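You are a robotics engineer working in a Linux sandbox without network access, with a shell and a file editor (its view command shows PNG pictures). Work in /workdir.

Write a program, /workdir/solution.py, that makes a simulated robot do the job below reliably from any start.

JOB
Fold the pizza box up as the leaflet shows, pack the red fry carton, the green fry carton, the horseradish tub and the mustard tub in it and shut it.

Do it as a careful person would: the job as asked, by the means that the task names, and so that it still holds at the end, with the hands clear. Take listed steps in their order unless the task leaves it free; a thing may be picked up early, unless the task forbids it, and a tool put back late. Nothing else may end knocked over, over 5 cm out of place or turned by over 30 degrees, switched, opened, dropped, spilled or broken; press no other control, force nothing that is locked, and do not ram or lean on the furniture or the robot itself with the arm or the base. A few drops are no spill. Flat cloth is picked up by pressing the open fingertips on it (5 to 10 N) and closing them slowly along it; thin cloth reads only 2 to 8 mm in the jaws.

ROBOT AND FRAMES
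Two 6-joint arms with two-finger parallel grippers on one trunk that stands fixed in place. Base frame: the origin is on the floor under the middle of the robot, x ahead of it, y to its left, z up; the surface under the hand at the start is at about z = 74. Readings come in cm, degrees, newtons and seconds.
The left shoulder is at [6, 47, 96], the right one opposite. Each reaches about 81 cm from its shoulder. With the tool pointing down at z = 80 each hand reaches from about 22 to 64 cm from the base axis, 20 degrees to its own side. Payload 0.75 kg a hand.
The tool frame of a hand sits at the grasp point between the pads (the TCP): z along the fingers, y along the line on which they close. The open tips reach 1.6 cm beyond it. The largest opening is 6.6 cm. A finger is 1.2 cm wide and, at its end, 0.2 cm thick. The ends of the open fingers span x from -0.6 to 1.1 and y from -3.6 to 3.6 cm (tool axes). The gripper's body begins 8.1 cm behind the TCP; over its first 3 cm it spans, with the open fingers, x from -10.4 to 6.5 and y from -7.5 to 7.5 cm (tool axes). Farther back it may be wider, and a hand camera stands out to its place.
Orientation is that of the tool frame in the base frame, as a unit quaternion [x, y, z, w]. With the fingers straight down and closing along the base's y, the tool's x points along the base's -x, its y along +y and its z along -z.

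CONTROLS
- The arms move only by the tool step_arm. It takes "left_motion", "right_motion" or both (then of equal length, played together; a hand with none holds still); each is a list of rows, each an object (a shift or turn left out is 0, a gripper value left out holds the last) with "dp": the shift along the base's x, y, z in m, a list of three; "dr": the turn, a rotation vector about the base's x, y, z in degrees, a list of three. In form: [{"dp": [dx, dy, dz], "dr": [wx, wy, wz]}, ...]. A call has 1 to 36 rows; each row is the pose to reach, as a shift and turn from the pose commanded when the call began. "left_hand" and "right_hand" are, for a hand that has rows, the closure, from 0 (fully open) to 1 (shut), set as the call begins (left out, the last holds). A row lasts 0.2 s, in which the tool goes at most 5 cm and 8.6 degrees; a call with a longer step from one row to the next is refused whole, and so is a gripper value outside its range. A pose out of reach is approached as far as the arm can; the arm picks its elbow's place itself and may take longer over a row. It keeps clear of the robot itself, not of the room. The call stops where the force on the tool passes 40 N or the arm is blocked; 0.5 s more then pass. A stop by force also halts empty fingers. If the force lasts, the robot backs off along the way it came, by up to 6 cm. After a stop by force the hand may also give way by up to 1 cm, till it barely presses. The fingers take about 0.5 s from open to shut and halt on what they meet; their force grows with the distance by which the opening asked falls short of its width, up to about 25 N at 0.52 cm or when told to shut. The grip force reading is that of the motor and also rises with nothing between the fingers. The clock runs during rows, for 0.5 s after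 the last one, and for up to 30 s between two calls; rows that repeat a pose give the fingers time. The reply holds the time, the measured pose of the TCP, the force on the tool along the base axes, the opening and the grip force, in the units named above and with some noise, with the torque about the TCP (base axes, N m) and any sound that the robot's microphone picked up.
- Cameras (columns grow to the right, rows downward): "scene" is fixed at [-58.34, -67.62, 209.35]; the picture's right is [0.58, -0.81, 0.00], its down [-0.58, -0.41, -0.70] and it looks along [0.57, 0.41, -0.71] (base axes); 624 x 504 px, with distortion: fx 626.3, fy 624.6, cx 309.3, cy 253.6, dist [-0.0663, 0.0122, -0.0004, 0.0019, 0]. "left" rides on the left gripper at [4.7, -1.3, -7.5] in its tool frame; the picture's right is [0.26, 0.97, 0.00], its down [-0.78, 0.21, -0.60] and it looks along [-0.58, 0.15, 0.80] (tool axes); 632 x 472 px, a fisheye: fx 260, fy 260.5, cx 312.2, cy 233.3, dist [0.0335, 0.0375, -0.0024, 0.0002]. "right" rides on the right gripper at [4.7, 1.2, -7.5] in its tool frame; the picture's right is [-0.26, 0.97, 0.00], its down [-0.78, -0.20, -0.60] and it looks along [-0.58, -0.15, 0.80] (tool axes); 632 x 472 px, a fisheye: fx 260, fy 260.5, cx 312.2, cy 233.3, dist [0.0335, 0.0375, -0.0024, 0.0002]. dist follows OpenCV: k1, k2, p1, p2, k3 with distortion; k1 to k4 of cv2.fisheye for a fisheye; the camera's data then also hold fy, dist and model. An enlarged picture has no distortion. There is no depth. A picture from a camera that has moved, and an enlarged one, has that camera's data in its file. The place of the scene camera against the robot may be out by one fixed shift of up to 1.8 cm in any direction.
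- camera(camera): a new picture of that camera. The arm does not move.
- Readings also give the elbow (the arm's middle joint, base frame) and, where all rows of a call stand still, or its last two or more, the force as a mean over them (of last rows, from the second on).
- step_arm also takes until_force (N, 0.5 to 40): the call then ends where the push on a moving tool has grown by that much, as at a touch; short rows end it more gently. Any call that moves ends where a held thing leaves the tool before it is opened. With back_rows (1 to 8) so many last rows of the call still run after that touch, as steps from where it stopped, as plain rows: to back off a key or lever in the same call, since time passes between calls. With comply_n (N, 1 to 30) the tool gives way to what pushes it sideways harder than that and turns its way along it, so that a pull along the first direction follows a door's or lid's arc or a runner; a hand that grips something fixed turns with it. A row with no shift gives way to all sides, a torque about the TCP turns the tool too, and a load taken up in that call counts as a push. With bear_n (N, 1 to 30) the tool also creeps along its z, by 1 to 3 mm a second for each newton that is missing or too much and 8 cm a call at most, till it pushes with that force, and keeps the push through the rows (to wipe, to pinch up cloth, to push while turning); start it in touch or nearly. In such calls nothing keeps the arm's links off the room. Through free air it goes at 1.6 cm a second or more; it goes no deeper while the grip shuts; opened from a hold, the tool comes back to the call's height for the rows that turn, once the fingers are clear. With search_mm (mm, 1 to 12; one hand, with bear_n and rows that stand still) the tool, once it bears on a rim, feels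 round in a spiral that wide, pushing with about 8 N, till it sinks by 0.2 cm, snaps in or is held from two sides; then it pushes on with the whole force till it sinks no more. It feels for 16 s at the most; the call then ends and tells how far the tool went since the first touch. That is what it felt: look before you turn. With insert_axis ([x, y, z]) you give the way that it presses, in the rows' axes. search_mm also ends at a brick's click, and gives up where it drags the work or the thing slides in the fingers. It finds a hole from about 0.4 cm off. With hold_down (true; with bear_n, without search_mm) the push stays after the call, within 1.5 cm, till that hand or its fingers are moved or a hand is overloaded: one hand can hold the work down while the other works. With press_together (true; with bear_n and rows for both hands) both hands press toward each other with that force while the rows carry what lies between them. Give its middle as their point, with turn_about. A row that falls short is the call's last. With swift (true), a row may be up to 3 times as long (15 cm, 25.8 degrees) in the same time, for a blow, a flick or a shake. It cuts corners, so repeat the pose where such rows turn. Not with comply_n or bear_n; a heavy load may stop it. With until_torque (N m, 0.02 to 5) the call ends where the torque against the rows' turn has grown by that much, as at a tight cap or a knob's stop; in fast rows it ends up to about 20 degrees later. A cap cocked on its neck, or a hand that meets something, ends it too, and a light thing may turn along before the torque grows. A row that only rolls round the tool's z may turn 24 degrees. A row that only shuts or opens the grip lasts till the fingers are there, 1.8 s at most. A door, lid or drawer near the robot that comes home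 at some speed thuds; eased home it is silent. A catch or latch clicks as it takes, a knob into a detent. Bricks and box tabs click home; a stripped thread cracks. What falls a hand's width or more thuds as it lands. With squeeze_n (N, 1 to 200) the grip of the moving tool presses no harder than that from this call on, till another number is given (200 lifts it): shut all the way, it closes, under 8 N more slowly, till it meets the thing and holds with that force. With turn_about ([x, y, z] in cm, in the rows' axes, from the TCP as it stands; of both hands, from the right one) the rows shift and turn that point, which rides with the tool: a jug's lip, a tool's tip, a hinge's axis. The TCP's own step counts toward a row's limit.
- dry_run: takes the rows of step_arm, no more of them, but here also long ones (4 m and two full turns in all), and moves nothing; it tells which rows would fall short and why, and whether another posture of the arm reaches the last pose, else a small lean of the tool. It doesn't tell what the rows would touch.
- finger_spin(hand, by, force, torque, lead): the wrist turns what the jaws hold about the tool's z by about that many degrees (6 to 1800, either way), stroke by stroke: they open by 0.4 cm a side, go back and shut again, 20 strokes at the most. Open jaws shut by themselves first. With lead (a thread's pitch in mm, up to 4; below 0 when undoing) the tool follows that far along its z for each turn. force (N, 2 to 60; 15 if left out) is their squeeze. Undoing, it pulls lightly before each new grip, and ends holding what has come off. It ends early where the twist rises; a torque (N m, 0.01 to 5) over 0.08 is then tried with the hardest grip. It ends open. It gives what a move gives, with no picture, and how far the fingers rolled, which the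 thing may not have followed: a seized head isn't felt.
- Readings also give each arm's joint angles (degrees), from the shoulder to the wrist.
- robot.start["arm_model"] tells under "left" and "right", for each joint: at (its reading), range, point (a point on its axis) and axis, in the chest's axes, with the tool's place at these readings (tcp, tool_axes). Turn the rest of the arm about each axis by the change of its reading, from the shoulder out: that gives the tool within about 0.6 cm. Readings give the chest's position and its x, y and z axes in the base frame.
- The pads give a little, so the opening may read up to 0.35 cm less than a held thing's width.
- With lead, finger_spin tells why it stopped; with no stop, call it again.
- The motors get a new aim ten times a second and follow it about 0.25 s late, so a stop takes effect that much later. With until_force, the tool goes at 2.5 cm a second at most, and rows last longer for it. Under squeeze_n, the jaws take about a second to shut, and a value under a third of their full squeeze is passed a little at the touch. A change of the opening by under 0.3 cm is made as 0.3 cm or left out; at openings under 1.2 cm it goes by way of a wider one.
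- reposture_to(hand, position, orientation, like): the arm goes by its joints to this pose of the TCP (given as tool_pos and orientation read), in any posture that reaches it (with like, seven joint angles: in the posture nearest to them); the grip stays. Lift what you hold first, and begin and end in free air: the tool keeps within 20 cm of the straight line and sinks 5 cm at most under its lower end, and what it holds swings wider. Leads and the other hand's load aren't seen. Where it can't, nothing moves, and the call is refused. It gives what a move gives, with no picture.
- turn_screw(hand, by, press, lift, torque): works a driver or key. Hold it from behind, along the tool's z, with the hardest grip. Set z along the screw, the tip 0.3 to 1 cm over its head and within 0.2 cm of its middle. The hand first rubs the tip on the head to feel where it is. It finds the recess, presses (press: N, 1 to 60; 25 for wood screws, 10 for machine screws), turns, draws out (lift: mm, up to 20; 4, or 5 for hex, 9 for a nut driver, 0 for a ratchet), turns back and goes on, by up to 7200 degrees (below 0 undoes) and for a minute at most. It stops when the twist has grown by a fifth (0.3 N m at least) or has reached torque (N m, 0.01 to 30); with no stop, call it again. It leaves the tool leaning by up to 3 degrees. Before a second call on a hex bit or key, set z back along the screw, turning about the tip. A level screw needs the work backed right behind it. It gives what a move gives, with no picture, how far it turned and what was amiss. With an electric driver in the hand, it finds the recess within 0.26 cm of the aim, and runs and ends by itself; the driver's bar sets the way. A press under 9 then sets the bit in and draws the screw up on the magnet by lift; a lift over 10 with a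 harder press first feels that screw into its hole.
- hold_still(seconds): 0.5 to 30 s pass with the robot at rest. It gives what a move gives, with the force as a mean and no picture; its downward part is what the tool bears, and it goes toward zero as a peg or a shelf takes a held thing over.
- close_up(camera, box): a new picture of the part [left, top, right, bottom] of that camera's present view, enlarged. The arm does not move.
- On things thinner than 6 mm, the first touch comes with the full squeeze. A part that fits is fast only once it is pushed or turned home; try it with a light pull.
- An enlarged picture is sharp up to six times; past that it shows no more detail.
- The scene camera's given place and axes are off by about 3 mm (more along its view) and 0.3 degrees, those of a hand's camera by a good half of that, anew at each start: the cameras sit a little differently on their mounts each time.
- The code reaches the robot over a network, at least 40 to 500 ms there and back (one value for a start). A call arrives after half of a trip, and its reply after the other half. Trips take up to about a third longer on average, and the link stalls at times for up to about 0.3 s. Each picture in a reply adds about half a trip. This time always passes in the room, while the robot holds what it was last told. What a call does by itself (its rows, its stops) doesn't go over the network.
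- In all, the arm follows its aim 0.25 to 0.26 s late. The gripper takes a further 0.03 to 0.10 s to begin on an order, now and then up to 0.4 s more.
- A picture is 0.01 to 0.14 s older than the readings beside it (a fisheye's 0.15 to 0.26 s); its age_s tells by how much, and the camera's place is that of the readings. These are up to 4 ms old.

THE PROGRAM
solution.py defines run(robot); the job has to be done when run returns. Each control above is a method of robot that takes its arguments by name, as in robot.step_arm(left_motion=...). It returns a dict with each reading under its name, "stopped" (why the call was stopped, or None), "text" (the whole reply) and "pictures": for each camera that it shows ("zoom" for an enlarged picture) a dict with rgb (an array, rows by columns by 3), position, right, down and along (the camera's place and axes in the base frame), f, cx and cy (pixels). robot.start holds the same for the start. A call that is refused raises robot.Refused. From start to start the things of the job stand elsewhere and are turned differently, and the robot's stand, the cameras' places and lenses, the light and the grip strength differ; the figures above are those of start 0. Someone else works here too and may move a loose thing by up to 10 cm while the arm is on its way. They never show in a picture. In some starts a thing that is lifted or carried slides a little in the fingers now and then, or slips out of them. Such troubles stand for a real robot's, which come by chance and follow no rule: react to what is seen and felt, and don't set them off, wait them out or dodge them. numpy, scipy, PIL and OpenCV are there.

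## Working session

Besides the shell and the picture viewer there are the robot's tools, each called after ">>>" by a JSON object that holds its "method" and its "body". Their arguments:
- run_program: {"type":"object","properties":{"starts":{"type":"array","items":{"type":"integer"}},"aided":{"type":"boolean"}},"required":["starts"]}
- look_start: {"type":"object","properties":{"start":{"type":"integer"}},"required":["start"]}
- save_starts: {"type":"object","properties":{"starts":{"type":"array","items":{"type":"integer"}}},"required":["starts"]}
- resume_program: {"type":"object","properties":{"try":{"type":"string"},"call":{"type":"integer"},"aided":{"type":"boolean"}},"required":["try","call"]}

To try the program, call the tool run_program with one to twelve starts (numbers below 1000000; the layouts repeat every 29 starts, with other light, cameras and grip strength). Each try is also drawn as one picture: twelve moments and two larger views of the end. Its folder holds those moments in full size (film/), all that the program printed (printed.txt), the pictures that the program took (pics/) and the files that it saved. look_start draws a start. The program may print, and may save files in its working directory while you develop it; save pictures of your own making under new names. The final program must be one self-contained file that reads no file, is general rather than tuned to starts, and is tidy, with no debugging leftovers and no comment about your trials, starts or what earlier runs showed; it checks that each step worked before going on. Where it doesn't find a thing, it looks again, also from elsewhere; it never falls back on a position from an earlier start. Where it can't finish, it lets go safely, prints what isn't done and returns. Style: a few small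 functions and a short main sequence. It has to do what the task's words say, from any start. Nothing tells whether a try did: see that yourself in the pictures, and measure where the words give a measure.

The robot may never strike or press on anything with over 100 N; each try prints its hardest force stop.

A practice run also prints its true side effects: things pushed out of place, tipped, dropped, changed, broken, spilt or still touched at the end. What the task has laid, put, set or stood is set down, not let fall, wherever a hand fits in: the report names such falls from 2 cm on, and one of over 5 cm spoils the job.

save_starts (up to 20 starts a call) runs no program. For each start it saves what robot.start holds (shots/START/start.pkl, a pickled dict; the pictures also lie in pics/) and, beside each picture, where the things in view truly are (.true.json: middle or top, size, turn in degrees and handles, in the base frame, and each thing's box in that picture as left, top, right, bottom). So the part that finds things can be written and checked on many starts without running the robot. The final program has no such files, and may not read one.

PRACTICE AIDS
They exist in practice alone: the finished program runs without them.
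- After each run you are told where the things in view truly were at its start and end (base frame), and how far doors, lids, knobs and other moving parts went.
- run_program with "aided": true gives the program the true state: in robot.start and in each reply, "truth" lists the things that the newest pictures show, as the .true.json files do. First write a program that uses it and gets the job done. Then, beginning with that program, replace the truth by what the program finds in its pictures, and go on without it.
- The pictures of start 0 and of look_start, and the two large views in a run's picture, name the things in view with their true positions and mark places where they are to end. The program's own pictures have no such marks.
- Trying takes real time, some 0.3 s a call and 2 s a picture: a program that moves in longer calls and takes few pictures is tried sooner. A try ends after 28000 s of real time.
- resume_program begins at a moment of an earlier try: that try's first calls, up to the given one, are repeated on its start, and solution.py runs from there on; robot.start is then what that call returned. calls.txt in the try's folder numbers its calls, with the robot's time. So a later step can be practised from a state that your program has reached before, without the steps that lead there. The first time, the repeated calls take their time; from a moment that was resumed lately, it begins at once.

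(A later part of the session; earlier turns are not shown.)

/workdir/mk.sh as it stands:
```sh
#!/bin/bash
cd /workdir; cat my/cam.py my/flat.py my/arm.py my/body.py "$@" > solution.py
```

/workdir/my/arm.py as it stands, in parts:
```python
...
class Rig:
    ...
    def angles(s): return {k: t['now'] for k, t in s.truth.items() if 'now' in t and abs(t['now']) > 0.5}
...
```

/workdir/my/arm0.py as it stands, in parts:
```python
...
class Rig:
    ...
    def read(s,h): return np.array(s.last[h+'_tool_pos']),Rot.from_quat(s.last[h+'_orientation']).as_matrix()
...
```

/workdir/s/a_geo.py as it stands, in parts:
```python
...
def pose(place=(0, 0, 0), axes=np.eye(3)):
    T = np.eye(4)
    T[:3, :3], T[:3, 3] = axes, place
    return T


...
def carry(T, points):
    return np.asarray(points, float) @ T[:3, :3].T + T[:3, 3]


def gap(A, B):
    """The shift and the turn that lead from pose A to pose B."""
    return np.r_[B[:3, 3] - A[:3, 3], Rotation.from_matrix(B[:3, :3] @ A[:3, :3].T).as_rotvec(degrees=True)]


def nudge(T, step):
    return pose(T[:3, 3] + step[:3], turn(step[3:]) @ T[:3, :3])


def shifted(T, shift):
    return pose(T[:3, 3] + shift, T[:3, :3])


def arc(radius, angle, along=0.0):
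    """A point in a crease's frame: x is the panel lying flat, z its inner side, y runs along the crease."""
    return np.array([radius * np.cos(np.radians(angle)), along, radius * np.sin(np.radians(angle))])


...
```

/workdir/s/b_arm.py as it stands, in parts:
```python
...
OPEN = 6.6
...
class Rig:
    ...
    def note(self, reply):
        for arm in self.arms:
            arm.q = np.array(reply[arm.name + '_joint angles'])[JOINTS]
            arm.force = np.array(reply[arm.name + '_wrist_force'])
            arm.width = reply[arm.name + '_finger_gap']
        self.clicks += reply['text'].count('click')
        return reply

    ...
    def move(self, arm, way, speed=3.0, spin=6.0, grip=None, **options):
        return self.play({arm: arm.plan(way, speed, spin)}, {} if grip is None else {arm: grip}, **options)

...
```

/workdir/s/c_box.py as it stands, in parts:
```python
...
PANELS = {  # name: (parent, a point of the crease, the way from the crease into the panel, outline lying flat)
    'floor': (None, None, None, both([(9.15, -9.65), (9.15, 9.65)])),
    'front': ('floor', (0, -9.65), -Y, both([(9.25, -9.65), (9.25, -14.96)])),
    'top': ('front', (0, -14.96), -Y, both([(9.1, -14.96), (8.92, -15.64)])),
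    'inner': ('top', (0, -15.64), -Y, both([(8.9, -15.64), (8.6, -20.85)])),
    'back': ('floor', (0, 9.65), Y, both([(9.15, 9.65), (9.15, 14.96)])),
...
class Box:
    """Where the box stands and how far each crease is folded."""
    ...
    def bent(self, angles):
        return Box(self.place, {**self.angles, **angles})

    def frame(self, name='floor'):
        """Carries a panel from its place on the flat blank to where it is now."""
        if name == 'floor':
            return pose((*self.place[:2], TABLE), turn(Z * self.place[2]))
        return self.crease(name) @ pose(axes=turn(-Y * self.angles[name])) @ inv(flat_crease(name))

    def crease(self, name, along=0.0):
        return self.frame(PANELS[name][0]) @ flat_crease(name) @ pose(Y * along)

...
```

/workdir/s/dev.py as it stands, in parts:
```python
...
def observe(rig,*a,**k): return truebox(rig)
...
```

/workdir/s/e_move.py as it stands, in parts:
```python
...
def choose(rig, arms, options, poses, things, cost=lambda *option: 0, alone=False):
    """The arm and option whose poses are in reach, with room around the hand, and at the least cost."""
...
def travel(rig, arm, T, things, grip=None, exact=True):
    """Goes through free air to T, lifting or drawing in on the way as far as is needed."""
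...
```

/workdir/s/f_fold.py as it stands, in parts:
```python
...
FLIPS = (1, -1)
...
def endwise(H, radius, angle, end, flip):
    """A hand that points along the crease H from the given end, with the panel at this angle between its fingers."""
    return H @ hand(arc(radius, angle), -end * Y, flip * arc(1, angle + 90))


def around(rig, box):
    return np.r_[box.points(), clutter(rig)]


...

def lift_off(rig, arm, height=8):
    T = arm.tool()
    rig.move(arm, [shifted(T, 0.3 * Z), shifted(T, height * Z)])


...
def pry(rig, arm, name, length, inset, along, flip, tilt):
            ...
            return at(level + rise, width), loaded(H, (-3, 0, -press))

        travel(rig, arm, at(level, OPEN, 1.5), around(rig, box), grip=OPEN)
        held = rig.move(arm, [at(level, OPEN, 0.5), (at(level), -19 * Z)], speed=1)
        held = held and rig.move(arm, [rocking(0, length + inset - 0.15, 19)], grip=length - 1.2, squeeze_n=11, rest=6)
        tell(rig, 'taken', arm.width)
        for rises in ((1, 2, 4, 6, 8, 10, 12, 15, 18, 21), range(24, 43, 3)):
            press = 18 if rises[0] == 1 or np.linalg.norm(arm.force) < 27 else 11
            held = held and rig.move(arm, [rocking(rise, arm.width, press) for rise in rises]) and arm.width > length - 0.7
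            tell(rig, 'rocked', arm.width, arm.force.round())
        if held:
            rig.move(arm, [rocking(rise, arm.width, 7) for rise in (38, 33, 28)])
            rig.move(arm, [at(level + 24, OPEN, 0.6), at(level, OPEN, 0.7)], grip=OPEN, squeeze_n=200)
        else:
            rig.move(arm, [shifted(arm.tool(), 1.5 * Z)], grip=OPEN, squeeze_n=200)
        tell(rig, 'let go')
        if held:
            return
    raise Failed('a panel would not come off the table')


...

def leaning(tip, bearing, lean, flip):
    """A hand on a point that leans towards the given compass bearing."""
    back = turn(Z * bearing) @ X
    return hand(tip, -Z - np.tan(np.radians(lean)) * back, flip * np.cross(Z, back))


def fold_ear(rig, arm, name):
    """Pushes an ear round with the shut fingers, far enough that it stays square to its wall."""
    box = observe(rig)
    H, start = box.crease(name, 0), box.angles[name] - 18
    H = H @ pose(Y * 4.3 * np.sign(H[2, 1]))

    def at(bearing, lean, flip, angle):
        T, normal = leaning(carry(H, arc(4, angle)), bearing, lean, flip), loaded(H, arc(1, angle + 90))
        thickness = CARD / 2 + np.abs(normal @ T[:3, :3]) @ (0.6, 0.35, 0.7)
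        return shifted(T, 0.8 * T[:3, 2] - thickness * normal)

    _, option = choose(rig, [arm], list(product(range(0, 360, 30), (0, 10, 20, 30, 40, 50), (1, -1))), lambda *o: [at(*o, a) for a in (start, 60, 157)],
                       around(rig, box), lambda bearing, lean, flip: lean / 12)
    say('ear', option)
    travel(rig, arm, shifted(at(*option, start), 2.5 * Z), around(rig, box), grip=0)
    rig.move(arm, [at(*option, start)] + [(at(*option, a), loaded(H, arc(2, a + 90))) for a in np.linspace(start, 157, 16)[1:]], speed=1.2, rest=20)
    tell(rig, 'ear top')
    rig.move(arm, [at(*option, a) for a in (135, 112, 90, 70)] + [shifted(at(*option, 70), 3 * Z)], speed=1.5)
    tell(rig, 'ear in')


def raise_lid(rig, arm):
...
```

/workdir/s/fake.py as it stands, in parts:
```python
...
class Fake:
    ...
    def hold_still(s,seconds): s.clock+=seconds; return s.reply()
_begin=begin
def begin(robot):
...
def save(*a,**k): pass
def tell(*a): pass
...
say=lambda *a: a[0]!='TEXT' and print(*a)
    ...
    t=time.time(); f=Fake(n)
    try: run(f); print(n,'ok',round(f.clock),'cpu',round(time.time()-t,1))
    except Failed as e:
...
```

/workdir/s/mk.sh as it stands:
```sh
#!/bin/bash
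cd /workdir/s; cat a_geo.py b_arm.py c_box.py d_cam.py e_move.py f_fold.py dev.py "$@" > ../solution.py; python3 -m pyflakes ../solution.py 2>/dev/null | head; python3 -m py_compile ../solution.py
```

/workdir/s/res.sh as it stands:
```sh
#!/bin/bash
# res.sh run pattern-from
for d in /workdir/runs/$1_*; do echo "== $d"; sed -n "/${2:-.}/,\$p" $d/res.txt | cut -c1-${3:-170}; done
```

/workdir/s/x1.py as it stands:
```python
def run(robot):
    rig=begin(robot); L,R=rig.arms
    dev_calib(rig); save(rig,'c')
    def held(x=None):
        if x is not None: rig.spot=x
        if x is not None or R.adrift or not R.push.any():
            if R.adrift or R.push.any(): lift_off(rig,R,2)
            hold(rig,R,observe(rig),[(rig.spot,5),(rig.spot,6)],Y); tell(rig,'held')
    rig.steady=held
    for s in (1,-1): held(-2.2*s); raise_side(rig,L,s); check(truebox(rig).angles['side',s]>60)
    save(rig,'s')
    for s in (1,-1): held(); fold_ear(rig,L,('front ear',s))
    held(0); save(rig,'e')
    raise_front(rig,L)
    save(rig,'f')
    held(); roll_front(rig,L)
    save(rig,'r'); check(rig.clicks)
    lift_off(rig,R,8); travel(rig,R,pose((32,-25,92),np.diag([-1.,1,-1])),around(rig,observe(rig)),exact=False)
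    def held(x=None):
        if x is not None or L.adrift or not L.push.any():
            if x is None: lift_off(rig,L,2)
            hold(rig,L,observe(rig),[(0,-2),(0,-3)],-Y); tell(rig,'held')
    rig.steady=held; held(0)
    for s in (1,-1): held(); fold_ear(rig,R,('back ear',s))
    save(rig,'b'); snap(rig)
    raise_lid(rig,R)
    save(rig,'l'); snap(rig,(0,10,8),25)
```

```bash
cd /workdir/s && python3 - <<'E'
s=open('f_fold.py').read()
s=s.replace("def fold_ear(rig, arm, name):","def push_ear(rig, arm, name):")
s=s.replace("def leaning(",'''def fold_ear(rig, arm, name):
    box = observe(rig)
    upright, start = box.bent({PANELS[name][0]: 90}), box.angles[name]
    end = np.sign(upright.crease(name)[2, 1])
    H = upright.crease(name, 3.2 * end)
    _, (flip,) = choose(rig, [arm], [(1,), (-1,)], lambda flip: [endwise(H, 3.4, a, end, flip) for a in (20, 60, 100, 157)], around(rig, box))
    first = endwise(H, 3.4, 20, end, flip)
    over = shifted(first, carry(box.crease(name, 3.2 * end), arc(3.4, start)) - carry(H, arc(3.4, 20)))
    travel(rig, arm, shifted(over, 3 * Z), around(rig, box), grip=4.5)
    rig.move(arm, [over, first], speed=1.5)
    rig.move(arm, [first], grip=0, squeeze_n=10, rest=5)
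    rig.move(arm, [endwise(H, 3.4, a, end, flip) for a in np.linspace(20, 157, 24)[1:]], spin=6.5, rest=6)
    tell(rig, 'ear top', arm.width)
    rig.note(rig.robot.hold_still(seconds=5))
    rig.move(arm, [endwise(H, 3.4, a, end, flip) for a in np.linspace(157, 90, 12)[1:]], spin=6.5)
    T = endwise(H, 3.4, 90, end, flip)
    rig.move(arm, [T, T, T, shifted(T, 4 * Z)], grip=2.5, squeeze_n=200)
    tell(rig, 'ear in')


def leaning(''')
open('f_fold.py','w').write(s)
s=open('x1.py').read()
s=s.replace("fold_ear(rig,R,('back","push_ear(rig,R,('back").replace("def run(","def main(")
open('x1.py','w').write(s)
open('dev.py','a').write('''def run(robot):
    try: main(robot)
    except Exception as e:
        import traceback; say('ERROR',repr(e)[:200],[(x.name,x.lineno) for x in traceback.extract_tb(e.__traceback__)][1:])
''')
s=open('fake.py').read().replace("try: run(f)","try: main(f)")
open('fake.py','w').write(s)
E
./mk.sh x1.py && python3 fake.py 10 | tail -1; rm -f res.txt
```

```text
10 ok 297 cpu 5.2
```

>>> {"method": "run_program", "body": {"starts": [10,5], "aided": true}}

```text
start 10: the program ran to its end; ended at 123 s after 53 calls; force stops 0; side effects: fry box is still touched; fry box left side is still touched; picture: runs/053_start10/film.png
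truly, at the start (base frame, cm): pizza box middle [39.8, 7.1, 74.1], turned 174.0 degrees; red fry carton middle [46.9, -33.6, 75.2], turned -67.0 degrees; pizza box inside top [39.8, 7.0, 74.3], turned 174.0 degrees; green fry carton middle [64.3, -25.5, 75.2], turned -145.0 degrees; horseradish tub middle [37.9, 39.4, 75.3], turned 161.0 degrees; mustard tub middle [61.9, 28.0, 75.3], turned 138.0 degrees; pizza box lid middle [37.2, -16.9, 74.1], turned to 0.0 degrees (shut 90.0, open 0.0); pizza box right lid wing middle [26.4, -16.0, 74.1], turned to 0.0 degrees (shut 90.0, open 0.0); pizza box back wall middle [38.4, -5.1, 74.1], turned to -0.0 degrees (shut 90.0, open 0.0); pizza box right back ear middle [26.7, -3.8, 74.1], turned to 0.0 degrees (shut 90.0, open 0.0); pizza box right front ear middle [29.4, 20.6, 74.1], turned to -0.0 degrees (shut 90.0, open 0.0); pizza box lid flap middle [35.9, -28.1, 74.1], turned to 0.0 degrees (shut 90.0, open 0.0); pizza box right side middle [28.0, 8.4, 74.1], turned to -0.0 degrees (shut 90.0, open 0.0); pizza box left lid wing middle [47.8, -18.4, 74.1], turned to 0.0 degrees (shut 90.0, open 0.0); pizza box front wall middle [41.1, 19.4, 74.1], turned to -0.0 degrees (shut 90.0, open 0.0); pizza box wall top middle [41.5, 22.3, 74.1], turned to -0.0 degrees (shut 90.0, open 0.0)
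truly, at the end (base frame, cm): pizza box middle [39.9, 7.4, 74.1], turned 174.0 degrees; red fry carton middle [46.9, -33.6, 75.2], turned -67.0 degrees; pizza box inside top [39.9, 7.2, 74.3], turned 174.0 degrees; green fry carton middle [64.3, -25.5, 75.2], turned -145.0 degrees; horseradish tub middle [37.9, 39.4, 75.3], turned 161.0 degrees; mustard tub middle [61.9, 28.0, 75.3], turned 138.0 degrees; pizza box left side middle [51.4, 6.3, 75.3], turned to 25.1 degrees (shut 90.0, open 0.0); pizza box back wall middle [38.7, -4.9, 74.2], turned to 0.2 degrees (shut 90.0, open 0.0); pizza box left front ear middle [52.6, 18.5, 75.3], turned to 0.1 degrees (shut 90.0, open 0.0); pizza box right back ear middle [28.6, -3.6, 76.8], turned to -18.2 degrees (shut 90.0, open 0.0); pizza box right side middle [30.7, 8.3, 76.8], turned to 88.6 degrees (shut 90.0, open 0.0); pizza box front wall middle [41.1, 19.7, 74.2], turned to 0.3 degrees (shut 90.0, open 0.0); pizza box left back ear middle [50.2, -5.9, 75.3], turned to 0.3 degrees (shut 90.0, open 0.0); pizza box wall top middle [41.4, 22.7, 74.2], turned to -0.0 degrees (shut 90.0, open 0.0); pizza box lid middle [37.5, -16.6, 74.2], turned to -0.3 degrees (shut 90.0, open 0.0); pizza box inner wall middle [41.7, 25.6, 74.2], turned to -0.0 degrees (shut 90.0, open 0.0)
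truly, parts that move: pizza box lid turns from 90 (shut) to 0 (open) degrees: 0 at the start, -0.3 to 0 on the way, -0.3 at the end; pizza box right lid wing turns from 90 (shut) to 0 (open) degrees: 0 at the start, 0 to 0 on the way, 0 at the end; pizza box back wall turns from 90 (shut) to 0 (open) degrees: -0 at the start, -0 to 0.3 on the way, 0.2 at the end; pizza box right back ear turns from 90 (shut) to 0 (open) degrees: 0 at the start, -36.6 to 0.1 on the way, -18.2 at the end; pizza box right front ear turns from 90 (shut) to 0 (open) degrees: -0 at the start, -36.7 to -0 on the way, -18.3 at the end; pizza box lid flap turns from 90 (shut) to 0 (open) degrees: 0 at the start, 0 to 0 on the way, 0 at the end; pizza box right side turns from 90 (shut) to 0 (open) degrees: -0 at the start, -0 to 148.8 on the way, 88.6 at the end; pizza box left lid wing turns from 90 (shut) to 0 (open) degrees: 0 at the start, 0 to 0 on the way, 0 at the end

start 5: the program ran to its end; ended at 318 s after 141 calls; force stops 2, the hardest at 47 N; side effects: fry box is still touched; picture: runs/053_start5/film.png
truly, at the start (base frame, cm): pizza box middle [41.1, 10.1, 74.1], turned -168.0 degrees; red fry carton middle [51.9, -34.3, 75.2], turned -29.0 degrees; pizza box inside top [41.2, 9.9, 74.3], turned -168.0 degrees; green fry carton middle [68.0, -22.2, 75.2], turned 116.0 degrees; horseradish tub middle [34.0, 35.9, 75.3], turned -116.0 degrees; mustard tub middle [47.6, 41.4, 75.3], turned 103.0 degrees; pizza box front wall middle [38.6, 22.1, 74.1], turned to -0.0 degrees (shut 90.0, open 0.0); pizza box wall top middle [38.0, 25.1, 74.1], turned to -0.0 degrees (shut 90.0, open 0.0); pizza box inner wall middle [37.4, 27.9, 74.1], turned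 to -0.0 degrees (shut 90.0, open 0.0); pizza box left front ear middle [50.2, 24.5, 74.1], turned to -0.0 degrees (shut 90.0, open 0.0); pizza box right front ear middle [27.1, 19.6, 74.1], turned to -0.0 degrees (shut 90.0, open 0.0); pizza box right back ear middle [32.1, -4.3, 74.1], turned to 0.0 degrees (shut 90.0, open 0.0); pizza box left side middle [52.7, 12.5, 74.1], turned to 0.0 degrees (shut 90.0, open 0.0); pizza box right lid wing middle [35.6, -16.1, 74.1], turned to 0.0 degrees (shut 90.0, open 0.0); pizza box right side middle [29.6, 7.6, 74.1], turned to 0.0 degrees (shut 90.0, open 0.0); pizza box back wall middle [43.7, -2.0, 74.1], turned to -0.0 degrees (shut 90.0, open 0.0)
truly, at the end (base frame, cm): pizza box middle [42.6, 7.6, 74.1], turned -164.0 degrees; red fry carton middle [52.0, -34.8, 75.2], turned -31.0 degrees; pizza box inside top [42.7, 7.5, 74.3], turned -164.0 degrees; green fry carton middle [68.0, -22.2, 75.2], turned 116.0 degrees; horseradish tub middle [34.0, 35.9, 75.3], turned -116.0 degrees; mustard tub middle [47.6, 41.4, 75.3], turned 103.0 degrees; pizza box inner wall middle [37.8, 25.0, 75.2], turned to 22.9 degrees (shut 90.0, open 0.0); pizza box wall top middle [38.5, 22.4, 74.2], turned to 0.9 degrees (shut 90.0, open 0.0); pizza box front wall middle [39.3, 19.5, 74.1], turned to -0.0 degrees (shut 90.0, open 0.0); pizza box back wall middle [45.9, -4.2, 74.1], turned to 0.0 degrees (shut 90.0, open 0.0); pizza box right side middle [33.8, 5.2, 76.8], turned to 90.7 degrees (shut 90.0, open 0.0); pizza box left front ear middle [46.0, 18.4, 76.7], turned to 87.0 degrees (shut 90.0, open 0.0); pizza box right front ear middle [34.1, 15.0, 76.8], turned to 89.4 degrees (shut 90.0, open 0.0); pizza box left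 side middle [51.4, 10.1, 76.8], turned to 91.1 degrees (shut 90.0, open 0.0); pizza box right back ear middle [35.7, -6.7, 76.8], turned to -27.5 degrees (shut 90.0, open 0.0); pizza box left back ear middle [55.9, -1.1, 76.8], turned to -26.7 degrees (shut 90.0, open 0.0)
truly, parts that move: pizza box front wall turns from 90 (shut) to 0 (open) degrees: -0 at the start, -0.2 to 5.1 on the way, -0 at the end; pizza box wall top turns from 90 (shut) to 0 (open) degrees: -0 at the start, -0.9 to 11.2 on the way, 0.9 at the end; pizza box inner wall turns from 90 (shut) to 0 (open) degrees: -0 at the start, -0 to 52.8 on the way, 22.9 at the end; pizza box left front ear turns from 90 (shut) to 0 (open) degrees: -0 at the start, -52.9 to 149.1 on the way, 87 at the end; pizza box right front ear turns from 90 (shut) to 0 (open) degrees: -0 at the start, -52.6 to 152.2 on the way, 89.4 at the end; pizza box right back ear turns from 90 (shut) to 0 (open) degrees: 0 at the start, -52.6 to 0.1 on the way, -27.5 at the end; pizza box left side turns from 90 (shut) to 0 (open) degrees: 0 at the start, 0 to 153.2 on the way, 91.1 at the end; pizza box right lid wing turns from 90 (shut) to 0 (open) degrees: 0 at the start, 0 to 0 on the way, 0 at the end
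```

```bash
cd /workdir; s/res.sh 053 "saved e" 150
```

```text
== /workdir/runs/053_start10
== /workdir/runs/053_start5
saved e 41_10 at call 84
sweep (0, 1, 0)
[89 220s] taken 5.88 | 40.9 10.1 74.1 -166.0 
[90 223s] rocked 5.8 [-9. 16. 28.] | 40.9 10.1 74.1 -166.0  top=11 inner=12
[91 226s] rocked 5.12 [-11.  20.  25.] | 40.9 10.1 74.1 -166.0  top=9 inner=37 S-=92
[92 227s] let go | 40.9 10.0 74.1 -166.0  front=5 top=1 inner=13
[97 236s] taken 5.59 | 41.0 10.1 74.1 -166.0  front=-0
[98 239s] rocked 5.43 [-10.  14.  26.] | 41.0 10.0 74.1 -166.0  top=6 inner=30
[99 242s] rocked 5.1 [-13.  17.  19.] | 41.0 10.0 74.1 -166.0  inner=53
[100 243s] let go | 41.0 10.0 74.1 -166.0  front=4 top=1 inner=22
[105 252s] taken 5.1 | 41.0 10.0 74.1 -166.0  front=-0
[106 255s] rocked 4.91 [-11.  15.  24.] | 41.0 10.0 74.1 -166.0  top=2 inner=43
[106 255s] rocked 4.91 [-11.  15.  24.] | 41.0 10.0 74.1 -166.0 
[107 257s] let go | 41.0 10.0 74.1 -166.0  inner=23
[110 264s] taken 5.14 | 41.0 10.0 74.1 -166.0 
[111 266s] rocked 4.91 [-11.  16.  28.] | 41.0 10.0 74.1 -166.0  inner=45
[111 266s] rocked 4.91 [-11.  16.  28.] | 41.0 10.0 74.1 -166.0 
STOP stopped in row 2 (left hand): the force on the tool passed its limit at 47 N (the readings are from after the 
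[112 267s] let go | 41.0 10.0 74.1 -166.0  inner=23
[118 276s] taken 5.26 | 41.1 10.0 74.1 -166.0 
[119 279s] rocked 5.01 [-9. 14. 29.] | 41.1 10.0 74.1 -166.0  top=4 inner=44
[119 279s] rocked 5.01 [-9. 14. 29.] | 41.1 10.0 74.1 -166.0 
STOP stopped in row 2 (left hand): the force on the tool passed its limit at 44 N (the readings are from after the 
[120 280s] let go | 41.3 9.7 74.1 -166.0  top=1 inner=23
[126 289s] taken 5.03 | 41.3 9.6 74.2 -166.0 
[127 292s] rocked 4.84 [-9. 14. 27.] | 41.4 9.6 74.1 -166.0  top=5 inner=43
[127 292s] rocked 4.84 [-9. 14. 27.] | 41.4 9.6 74.1 -166.0 
[128 294s] let go | 41.7 9.0 74.1 -166.0  top=1 inner=23
[133 302s] taken 5.15 | 41.7 9.0 74.1 -166.0 
[134 304s] rocked 4.91 [-11.  15.  28.] | 41.9 8.9 74.1 -165.0  top=4 inner=44
[134 304s] rocked 4.91 [-11.  15.  28.] | 41.9 8.9 74.1 -165.0 
[135 306s] let go | 42.1 8.3 74.1 -165.0  top=1 inner=23
[139 314s] taken 5.24 | 42.1 8.3 74.1 -165.0 
[140 316s] rocked 5.0 [-9. 14. 26.] | 42.4 8.2 74.1 -165.0  top=4 inner=44
[140 316s] rocked 5.0 [-9. 14. 26.] | 42.4 8.2 74.1 -165.0 
[141 318s] let go | 42.6 7.6 74.1 -164.0  top=1 inner=23
ERROR Failed('a panel would not come off the table') [('main', 789), ('raise_front', 558), ('pry', 499)]
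```

```bash
cd /workdir; tail -9 runs/053_start10/res.txt | cut -c1-200; tail -4 runs/053_start10/log.txt | cut -c1-200
```

```text
[39 97s] rocked 4.56 [ 4.  1. 18.] | 40.3 7.1 74.1 172.0 
[40 99s] let go | 40.3 7.1 74.1 172.0 
[45 107s] taken 5.77 | 40.3 7.1 74.1 172.0 
[46 110s] rocked 4.37 [ 8. -4. 18.] | 40.1 7.2 74.1 173.0  S-=4
[46 110s] rocked 4.37 [ 8. -4. 18.] | 40.1 7.2 74.1 173.0 
[47 112s] let go | 40.1 7.3 74.1 173.0 
[52 120s] taken 5.74 | 40.1 7.3 74.1 173.0 
[53 123s] rocked 5.63 [15. -8. 14.] | 39.9 7.4 74.1 174.0  S-=25
ERROR Failed('the left arm cannot reach [50. 10. 77.]') [('main', 785), ('raise_side', 515), ('pry', 489), ('move', 215), ('plan', 152)]
50 115.7 l [52.27  9.84 76.5 ] e[-0.   0.2 -0.4 -0.1  0.4  0.2] F[10. -7. -3.] w6.55 | r [37.43  0.21 75.8 ] e[-0.1 -0.1  0.2 -0.5 -0.9  1.2] F[-1. -0. 16.] w6.61 | 
51 118.1 l [52.41  9.74 75.84] e[ 0.1  0.1  0.3  1.3 -1.2 -1.1] F[ 5. -3. 24.] w6.58 | r [37.41  0.18 75.7 ] e[-0.1 -0.1  0.1 -0.6 -0.8  1.2] F[-0. -1. 16.] w6.58 | 
52 120.1 l [51.95  9.82 75.8 ] e[ 0.   0.1  0.3  1.4 -1.  -1. ] F[17. -9. 15.] w5.74 | r [37.41  0.2  75.71] e[-0.1 -0.1  0.2 -0.5 -0.8  1.1] F[-1. -0. 16.] w6.61 | 
53 122.8 l [51.11 10.25 76.8 ] e[-0.1  0.5  0.3  0.6  1.   0.1] F[15. -8. 14.] w5.63 | r [37.43  0.22 75.81] e[-0.1 -0.1  0.3 -0.5 -0.9  1.1] F[-2.  0. 18.] w6.61 | 
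```

```bash
cd /workdir/s && python3 - <<'E'
s=open('f_fold.py').read()
s=s.replace("def lift_off(",'''def drag(rig, arms, goal, press=8):
    """Slides the box over the table with two fingertips on its floor."""
    for _ in range(3):
        box = observe(rig)
        A, B = box.frame(), Box(goal).frame()
        d = gap(A, B)
        if np.linalg.norm(d[:3]) < 1.2 and abs(d[5]) < 3:
            return

        def at(spot, bearing, lean, flip, share=0.0, height=0.4):
            return nudge(A, d * share) @ leaning(np.array([0, spot, height]), bearing, lean, flip)

        arm, option = choose(rig, arms, list(product((4, 0, -3), range(0, 360, 30), (0, 15, 30), FLIPS)), lambda *o: [at(*o, 0, 3), at(*o), at(*o, 1)],
                             np.zeros((0, 3)), lambda spot, bearing, lean, flip: lean / 10 + (4 - spot) / 4, alone=True)
        say('drag', arm.name, option)
        travel(rig, arm, at(*option, 0, 2.5), around(rig, box), grip=OPEN)
        pull = 0.4 * press * d[:3] / max(1, np.linalg.norm(d[:3])) - press * Z
        rig.move(arm, [at(*option, 0, 0.9), (at(*option), -press * Z), (at(*option, 0.1), pull), (at(*option, 1), pull)], speed=1.2, spin=3, rest=2)
        lift_off(rig, arm, 2.5)
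        tell(rig, 'dragged')


def lift_off(''')
s=s.replace('''        tell(rig, 'let go')
        if held:
            return''','''        tell(rig, 'let go')
        if observe(rig).frame(name if name != 'top' else 'inner')[2, 2] < np.cos(np.radians(12)):
            return''')
s=s.replace("arm.width > length - 0.7","arm.width > length - 1.0")
open('f_fold.py','w').write(s)
s=open('x1.py').read()
s=s.replace("    def held(x=None):\n        if x is not None: rig.spot","    travel(rig,R,pose((32,-25,92),np.diag([-1.,1,-1])),around(rig,observe(rig)),exact=False)\n    drag(rig,[L],(38,13,180)); travel(rig,L,pose((32,35,92),np.diag([-1.,1,-1])),around(rig,observe(rig)),exact=False)\n    def held(x=None):\n        if x is not None: rig.spot")
s=s.replace("    def held(x=None):\n        if x is not None or L","    drag(rig,[L],(37,6,175)); save(rig,'d')\n    def held(x=None):\n        if x is not None or L")
open('x1.py','w').write(s)
s=open('fake.py').read().replace("_begin=begin","""_drag=drag
def drag(rig,arms,goal):
    _drag(rig,arms,goal); b=rig.robot.truth['pizza box']; b['centre']=[*goal[:2],74.1]; b['yaw']=goal[2]
def pry(*a): pass
_begin=begin""")
open('fake.py','w').write(s)
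E
./mk.sh x1.py && python3 fake.py 10 | tail -22; rm -f res.txt
```

```text
drag left (4, 30, 0, -1)
drag left (4, 30, 0, -1)
drag left (4, 30, 0, -1)
hold ((-2.2, 6), 75, 35, 1)
side (-3, 1, 0)
hold ((2.2, 6), 105, 35, 1)
side (7, 1, 5)
hold ((0, 6), 90, 35, 1)
sweep (0, 1, 0)
drag left (4, 0, 0, -1)
drag left (4, 0, 0, -1)
drag left (4, 0, 0, -1)
hold ((0, -3), 270, 35, 1)
ear (0, 0, 1)
ear (210, 10, -1)
lid pry (0, -1, 0)
lid sweep (0, -1, 0)
10 ok 286 cpu 6.5
```

>>> {"method": "run_program", "body": {"starts": [10], "aided": true}}

```text
start 10: the program ran to its end; ended at 443 s after 182 calls; force stops 0; side effects: fry box is still touched; fry box inner is still touched; picture: runs/054_start10/film.png
truly, at the start (base frame, cm): pizza box middle [39.8, 7.1, 74.1], turned 174.0 degrees; red fry carton middle [46.9, -33.6, 75.2], turned -67.0 degrees; pizza box inside top [39.8, 7.0, 74.3], turned 174.0 degrees; green fry carton middle [64.3, -25.5, 75.2], turned -145.0 degrees; horseradish tub middle [37.9, 39.4, 75.3], turned 161.0 degrees; mustard tub middle [61.9, 28.0, 75.3], turned 138.0 degrees; pizza box lid middle [37.2, -16.9, 74.1], turned to 0.0 degrees (shut 90.0, open 0.0); pizza box right lid wing middle [26.4, -16.0, 74.1], turned to 0.0 degrees (shut 90.0, open 0.0); pizza box back wall middle [38.4, -5.1, 74.1], turned to -0.0 degrees (shut 90.0, open 0.0); pizza box right back ear middle [26.7, -3.8, 74.1], turned to 0.0 degrees (shut 90.0, open 0.0); pizza box right front ear middle [29.4, 20.6, 74.1], turned to -0.0 degrees (shut 90.0, open 0.0); pizza box lid flap middle [35.9, -28.1, 74.1], turned to 0.0 degrees (shut 90.0, open 0.0); pizza box right side middle [28.0, 8.4, 74.1], turned to -0.0 degrees (shut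 90.0, open 0.0); pizza box left lid wing middle [47.8, -18.4, 74.1], turned to 0.0 degrees (shut 90.0, open 0.0); pizza box front wall middle [41.1, 19.4, 74.1], turned to -0.0 degrees (shut 90.0, open 0.0); pizza box wall top middle [41.5, 22.3, 74.1], turned to -0.0 degrees (shut 90.0, open 0.0)
truly, at the end (base frame, cm): pizza box middle [36.9, 6.5, 74.1], turned -180.0 degrees; red fry carton middle [46.9, -33.6, 75.2], turned -67.0 degrees; pizza box inside top [36.9, 6.4, 74.3], turned -180.0 degrees; green fry carton middle [64.3, -25.5, 75.2], turned -145.0 degrees; horseradish tub middle [37.9, 39.4, 75.3], turned 161.0 degrees; mustard tub middle [61.9, 28.0, 75.3], turned 138.0 degrees; pizza box inner wall middle [36.8, 15.5, 76.9], turned to 97.9 degrees (shut 90.0, open 0.0); pizza box front wall middle [36.8, 16.2, 76.8], turned to 89.6 degrees (shut 90.0, open 0.0); pizza box wall top middle [36.8, 15.9, 79.5], turned to 81.2 degrees (shut 90.0, open 0.0); pizza box lid flap middle [36.9, -24.7, 86.6], turned to 23.8 degrees (shut 90.0, open 0.0); pizza box left front ear middle [43.1, 15.9, 76.9], turned to 89.6 degrees (shut 90.0, open 0.0); pizza box right front ear middle [30.6, 15.9, 76.8], turned to 89.6 degrees (shut 90.0, open 0.0); pizza box left side middle [46.1, 6.6, 76.8], turned to 88.9 degrees (shut 90.0, open 0.0); pizza box right side middle [27.7, 6.5, 76.8], turned to 90.7 degrees (shut 90.0, open 0.0); pizza box right back ear middle [30.7, -2.3, 76.8], turned to 100.1 degrees (shut 90.0, open 0.0); pizza box left back ear middle [43.2, -2.7, 76.9], turned to 90.6 degrees (shut 90.0, open 0.0)
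truly, parts that move: pizza box lid turns from 90 (shut) to 0 (open) degrees: 0 at the start, -0.2 to 47.4 on the way, 31.7 at the end; pizza box right lid wing turns from 90 (shut) to 0 (open) degrees: 0 at the start, 0 to 0 on the way, -0 at the end; pizza box back wall turns from 90 (shut) to 0 (open) degrees: -0 at the start, -0 to 22.7 on the way, 2.7 at the end; pizza box right back ear turns from 90 (shut) to 0 (open) degrees: 0 at the start, -54.3 to 172 on the way, 100.1 at the end; pizza box right front ear turns from 90 (shut) to 0 (open) degrees: -0 at the start, -54.4 to 149.5 on the way, 89.6 at the end; pizza box lid flap turns from 90 (shut) to 0 (open) degrees: 0 at the start, 0 to 52.8 on the way, 23.8 at the end; pizza box right side turns from 90 (shut) to 0 (open) degrees: -0 at the start, -0 to 153.5 on the way, 90.7 at the end; pizza box left lid wing turns from 90 (shut) to 0 (open) degrees: 0 at the start, 0 to 0 on the way, 0 at the end
```

```bash
cd /workdir; s/res.sh 054 "saved c" 130 | grep -v "taken\|beside\|loose\|hold\|held"
```

```text
== /workdir/runs/054_start10
saved c 40_7 at call 9
drag left (4, 30, 0, 1)
[15 29s] dragged | 38.6 12.6 74.1 176.0 
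drag left (4, 30, 0, 1)
[19 36s] dragged | 38.3 12.8 74.1 176.0 
drag left (4, 210, 0, -1)
[24 43s] dragged | 38.2 12.8 74.1 177.0 
side (-5, 1, 0)
[34 69s] rocked 5.8 [-16.   9.  33.] | 38.2 12.8 74.1 177.0  S+=22
[35 72s] rocked 4.12 [-8.  2. 20.] | 38.2 12.8 74.1 177.0  S+=8
[36 73s] let go | 38.2 12.8 74.1 177.0 
[40 83s] rocked 5.57 [-16.  10.  33.] | 38.2 12.8 74.1 177.0  S+=30
[41 85s] rocked 5.35 [-16.   8.  30.] | 38.3 12.8 74.1 177.0  S+=53
[43 89s] let go | 38.3 12.8 74.1 177.0  S+=24
[47 97s] top [-12.   7.  16.] | 38.3 12.9 74.1 176.0  S+=145 FE+=-22 BE+=-22
[48 98s] top [-12.   7.  14.] [ 3.   -0.16 -6.52] | 38.3 12.9 74.1 176.0  S+=149 FE+=-35 BE+=-35
[49 114s] top [-7.  3.  8.] | 38.3 12.9 74.1 176.0  S+=154 FE+=-54 BE+=-54
[50 116s] side up | 38.3 12.9 74.1 176.0  S+=92 FE+=-29 BE+=-29
side (7, 1, 0)
[61 140s] rocked 4.42 [ 6. -2. 14.] | 38.2 13.0 74.1 177.0 
[62 142s] rocked 3.92 [ 7.  2. 16.] | 38.2 13.0 74.1 177.0 
[63 144s] let go | 38.2 13.0 74.1 177.0 
[69 156s] rocked 5.82 [14. -4. 12.] | 38.1 13.0 74.1 177.0  S-=24
[70 159s] rocked 4.14 [8. 0. 9.] | 38.0 13.1 74.1 178.0  S-=16
[71 161s] let go | 38.0 13.1 74.1 178.0 
[76 172s] top [ 2.  4. 12.] | 37.5 13.5 74.1 -179.0  S-=138 FE-=-6 BE-=-6
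[78 174s] top [ 6.  2. 14.] [-3.    0.1  -8.39] | 37.5 13.5 74.1 -179.0  S-=142 FE-=-16 BE-=-16
[79 190s] top [ 5.  2. 12.] | 37.5 13.5 74.1 -179.0  S-=146 FE-=-26 BE-=-26
[80 192s] side up | 37.5 13.5 74.1 -179.0  S-=87 FE-=-11 BE-=-11
saved s 40_7 at call 80
[86 213s] ear top 0.34 | 37.5 13.5 74.1 -179.0  S+=89 FE+=149
[89 223s] ear in | 37.5 13.5 74.1 -179.0  S+=91 FE+=88
[95 241s] ear top 0.28 | 37.5 13.6 74.1 -179.0  FE-=152
[98 252s] ear in | 37.5 13.6 74.1 -179.0  FE-=90
saved e 40_7 at call 102
sweep (0, 1, 0)
[108 270s] rocked 5.82 [-10.  18.  33.] | 37.5 13.5 74.1 -179.0  top=12 inner=12
[109 272s] rocked 5.6 [-7. 14. 28.] | 37.5 13.5 74.1 -179.0  inner=36
[111 277s] let go | 37.5 13.5 74.1 -179.0  top=1 inner=14
[115 282s] sweep [1. 1. 2.] | 37.5 13.5 74.1 -179.0 
[116 285s] sweep [-2.  5. -3.] | 37.5 13.5 74.1 -179.0  front=46 top=9 inner=28
[117 288s] sweep [-6.  8.  3.] | 37.5 13.5 74.1 -179.0  front=90 top=8 inner=23 FE+=90
[118 290s] sweep [-1.  9.  7.] | 37.5 13.5 74.1 -179.0  top=55 inner=33 FE+=93 FE-=94
[119 291s] sweep [2. 0. 8.] | 37.5 13.5 74.1 -179.0  top=89 inner=31 S-=89
[120 294s] front up | 37.5 13.5 74.1 -179.0  front=50 top=45 inner=16 FE+=88 S-=87 FE-=90
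saved f 40_7 at call 120
[124 302s] down [-0. -1.  7.] | 37.5 13.5 74.1 -179.0  front=90 top=97 inner=34 FE+=90 S-=90 FE-=93
[125 305s] closed 2.55 [ 2. -6.  4.] [-1.18  0.45  0.95] | 37.5 13.5 74.1 -179.0  inner=62 FE-=90
[126 306s] squeezed 2.38 [-12.  11.  12.] [-1.1   0.4   0.95] | 37.5 13.5 74.1 -179.0  top=94 inner=67
[127 308s] squeezed 1.9 [-2.  3.  6.] [-0.93  0.32  0.95] | 37.5 13.4 74.1 -180.0  top=79 inner=88 S-=89
[128 310s] squeezed 0.81 [-2.  3.  9.] [-0.41  0.26  0.91] | 37.6 13.4 74.1 -180.0  top=70 inner=110
TEXT heard: click, click
[129 312s] pushed 16 0.9 [ 1. -3. 22.] [-0.41  0.26  0.21] | 37.6 13.4 74.1 -180.0  top=81 inner=99
[131 315s] rolled 2 | 37.6 13.4 74.1 -180.0 
saved r 40_7 at call 131
drag left (4, 0, 0, -1)
[138 331s] dragged | 36.6 6.9 74.1 -179.0 
drag left (4, 180, 0, 1)
[142 338s] dragged | 37.0 5.8 74.1 -179.0 
drag left (4, 0, 0, -1)
[146 345s] dragged | 36.9 5.9 74.1 -179.0 
saved d 40_7 at call 146
ear (270, 10, -1)
[154 367s] ear top | 36.8 6.5 74.1 -180.0  BE+=172
[155 369s] ear in | 36.8 6.5 74.1 -180.0  BE+=100
ear (270, 20, -1)
[160 383s] ear top | 36.8 6.5 74.1 -180.0  BE-=157
[161 385s] ear in | 36.8 6.5 74.1 -180.0  BE-=91
saved b 40_7 at call 161
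lid pry (0, -1, 0)
[169 400s] rocked 5.52 [ -7. -17.  29.] | 36.8 6.5 74.1 -180.0  flap=27
[170 402s] rocked 5.15 [ -5. -14.  26.] | 36.8 6.5 74.1 -180.0  flap=53
[172 406s] let go | 36.9 6.6 74.1 -180.0  flap=24
lid sweep (0, -1, 0)
[176 411s] sweep [0. 0. 3.] | 36.9 6.6 74.1 -180.0  flap=26
[177 414s] sweep [ 1. -2. -7.] | 36.9 6.6 74.1 -180.0  lid=15 flap=28
[178 416s] sweep [-6. -7. -2.] | 36.9 6.6 74.1 -180.0  lid=47
[179 418s] sweep [ -7. -10.  -2.] | 36.9 6.6 74.1 -180.0  back=23
[181 443s] lid up | 36.9 6.5 74.1 -180.0  flap=24
saved l 40_7 at call 181
```

View /workdir/runs/054_start10/film.png

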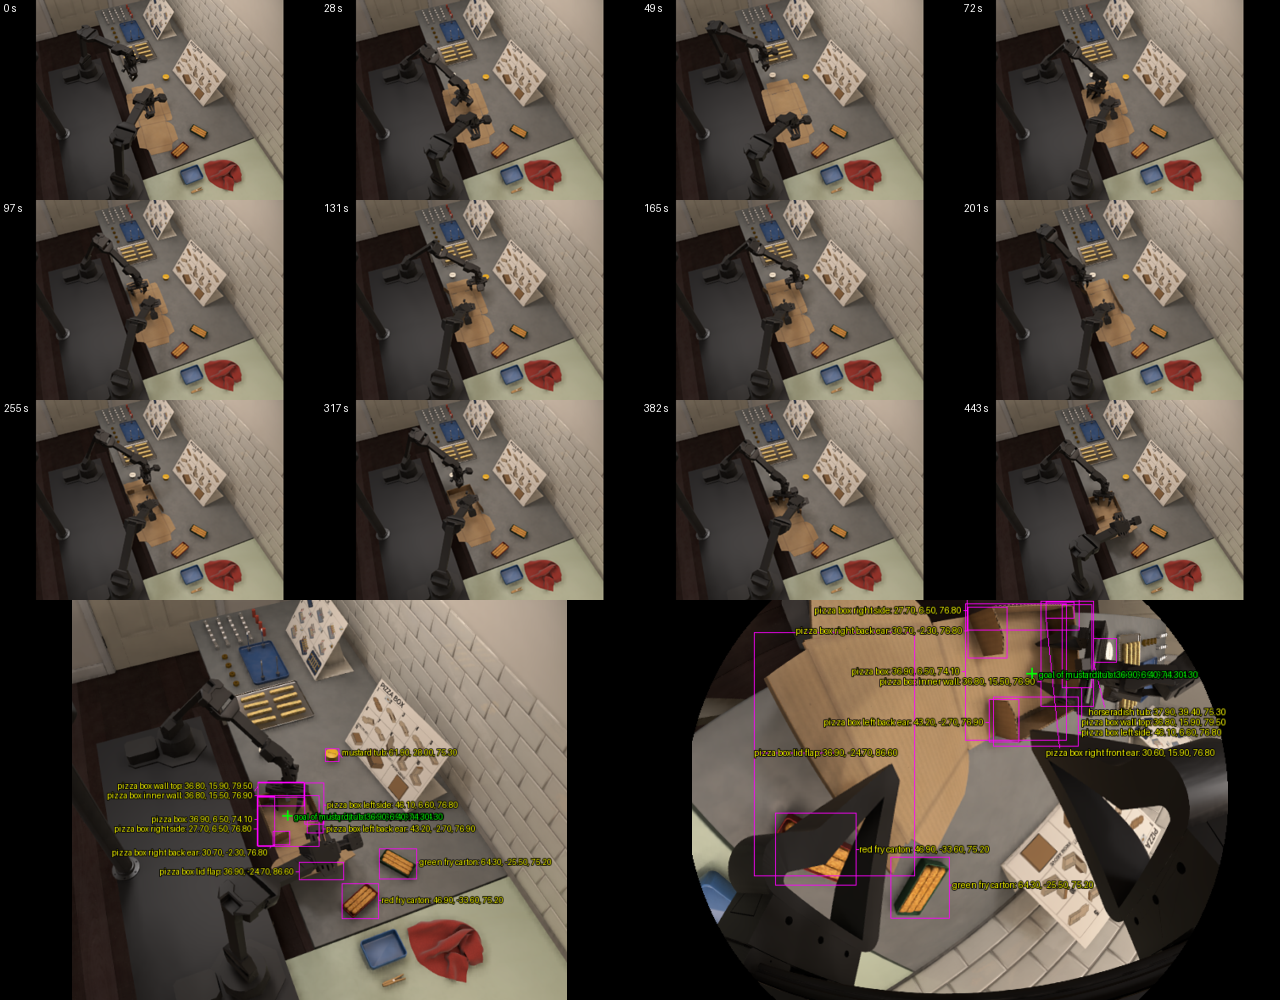

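```bash
cd /workdir; sed -n '/^175 /,$p' runs/054_start10/log.txt | cut -d'|' -f2 | cut -c1-120; ls runs/054_start10/pics | tail -4;  ls runs/054_start10/film
```

```text
 r [ 37.18 -28.89  79.03] e[ 0.  -0.1  0.   0.   0.1 -0.1] F[-1. -2. -4.] w6.61 
 r [ 37.38 -27.85  78.07] e[ 0.2  0.   0.2  0.1 -0.2  0.2] F[0. 0. 3.] w6.61 
 r [ 37.17 -23.39  90.61] e[-0.  -0.1  0.1 -0.2 -0.5  0.1] F[ 1. -2. -7.] w6.61 
 r [ 37.06 -11.56  99.54] e[-0.1 -0.2  0.1 -0.3  0.  -0.2] F[-6. -7. -2.] w6.61 
 r [37.16  2.52 99.99] e[-0.  -0.2 -0.  -0.5 -0.3 -0.1] F[ -7. -10.  -2.] w6.61 
 r [ 37.03   2.74 100.  ] e[-0.1  0.   0.  -0.3 -0.2  0. ] F[-2. -3.  1.] w6.61 
 r [ 37.01 -20.65  93.48] e[-0.2  0.1  0.  -0.2 -0.3  0.3] F[ 3.  3. -1.] w6.61 
199_zoom.json
199_zoom.png
220_zoom.json
220_zoom.png
00_0s.png
01_28s.png
02_49s.png
03_72s.png
04_97s.png
05_131s.png
06_165s.png
07_201s.png
08_255s.png
09_317s.png
10_382s.png
11_443s.png
```

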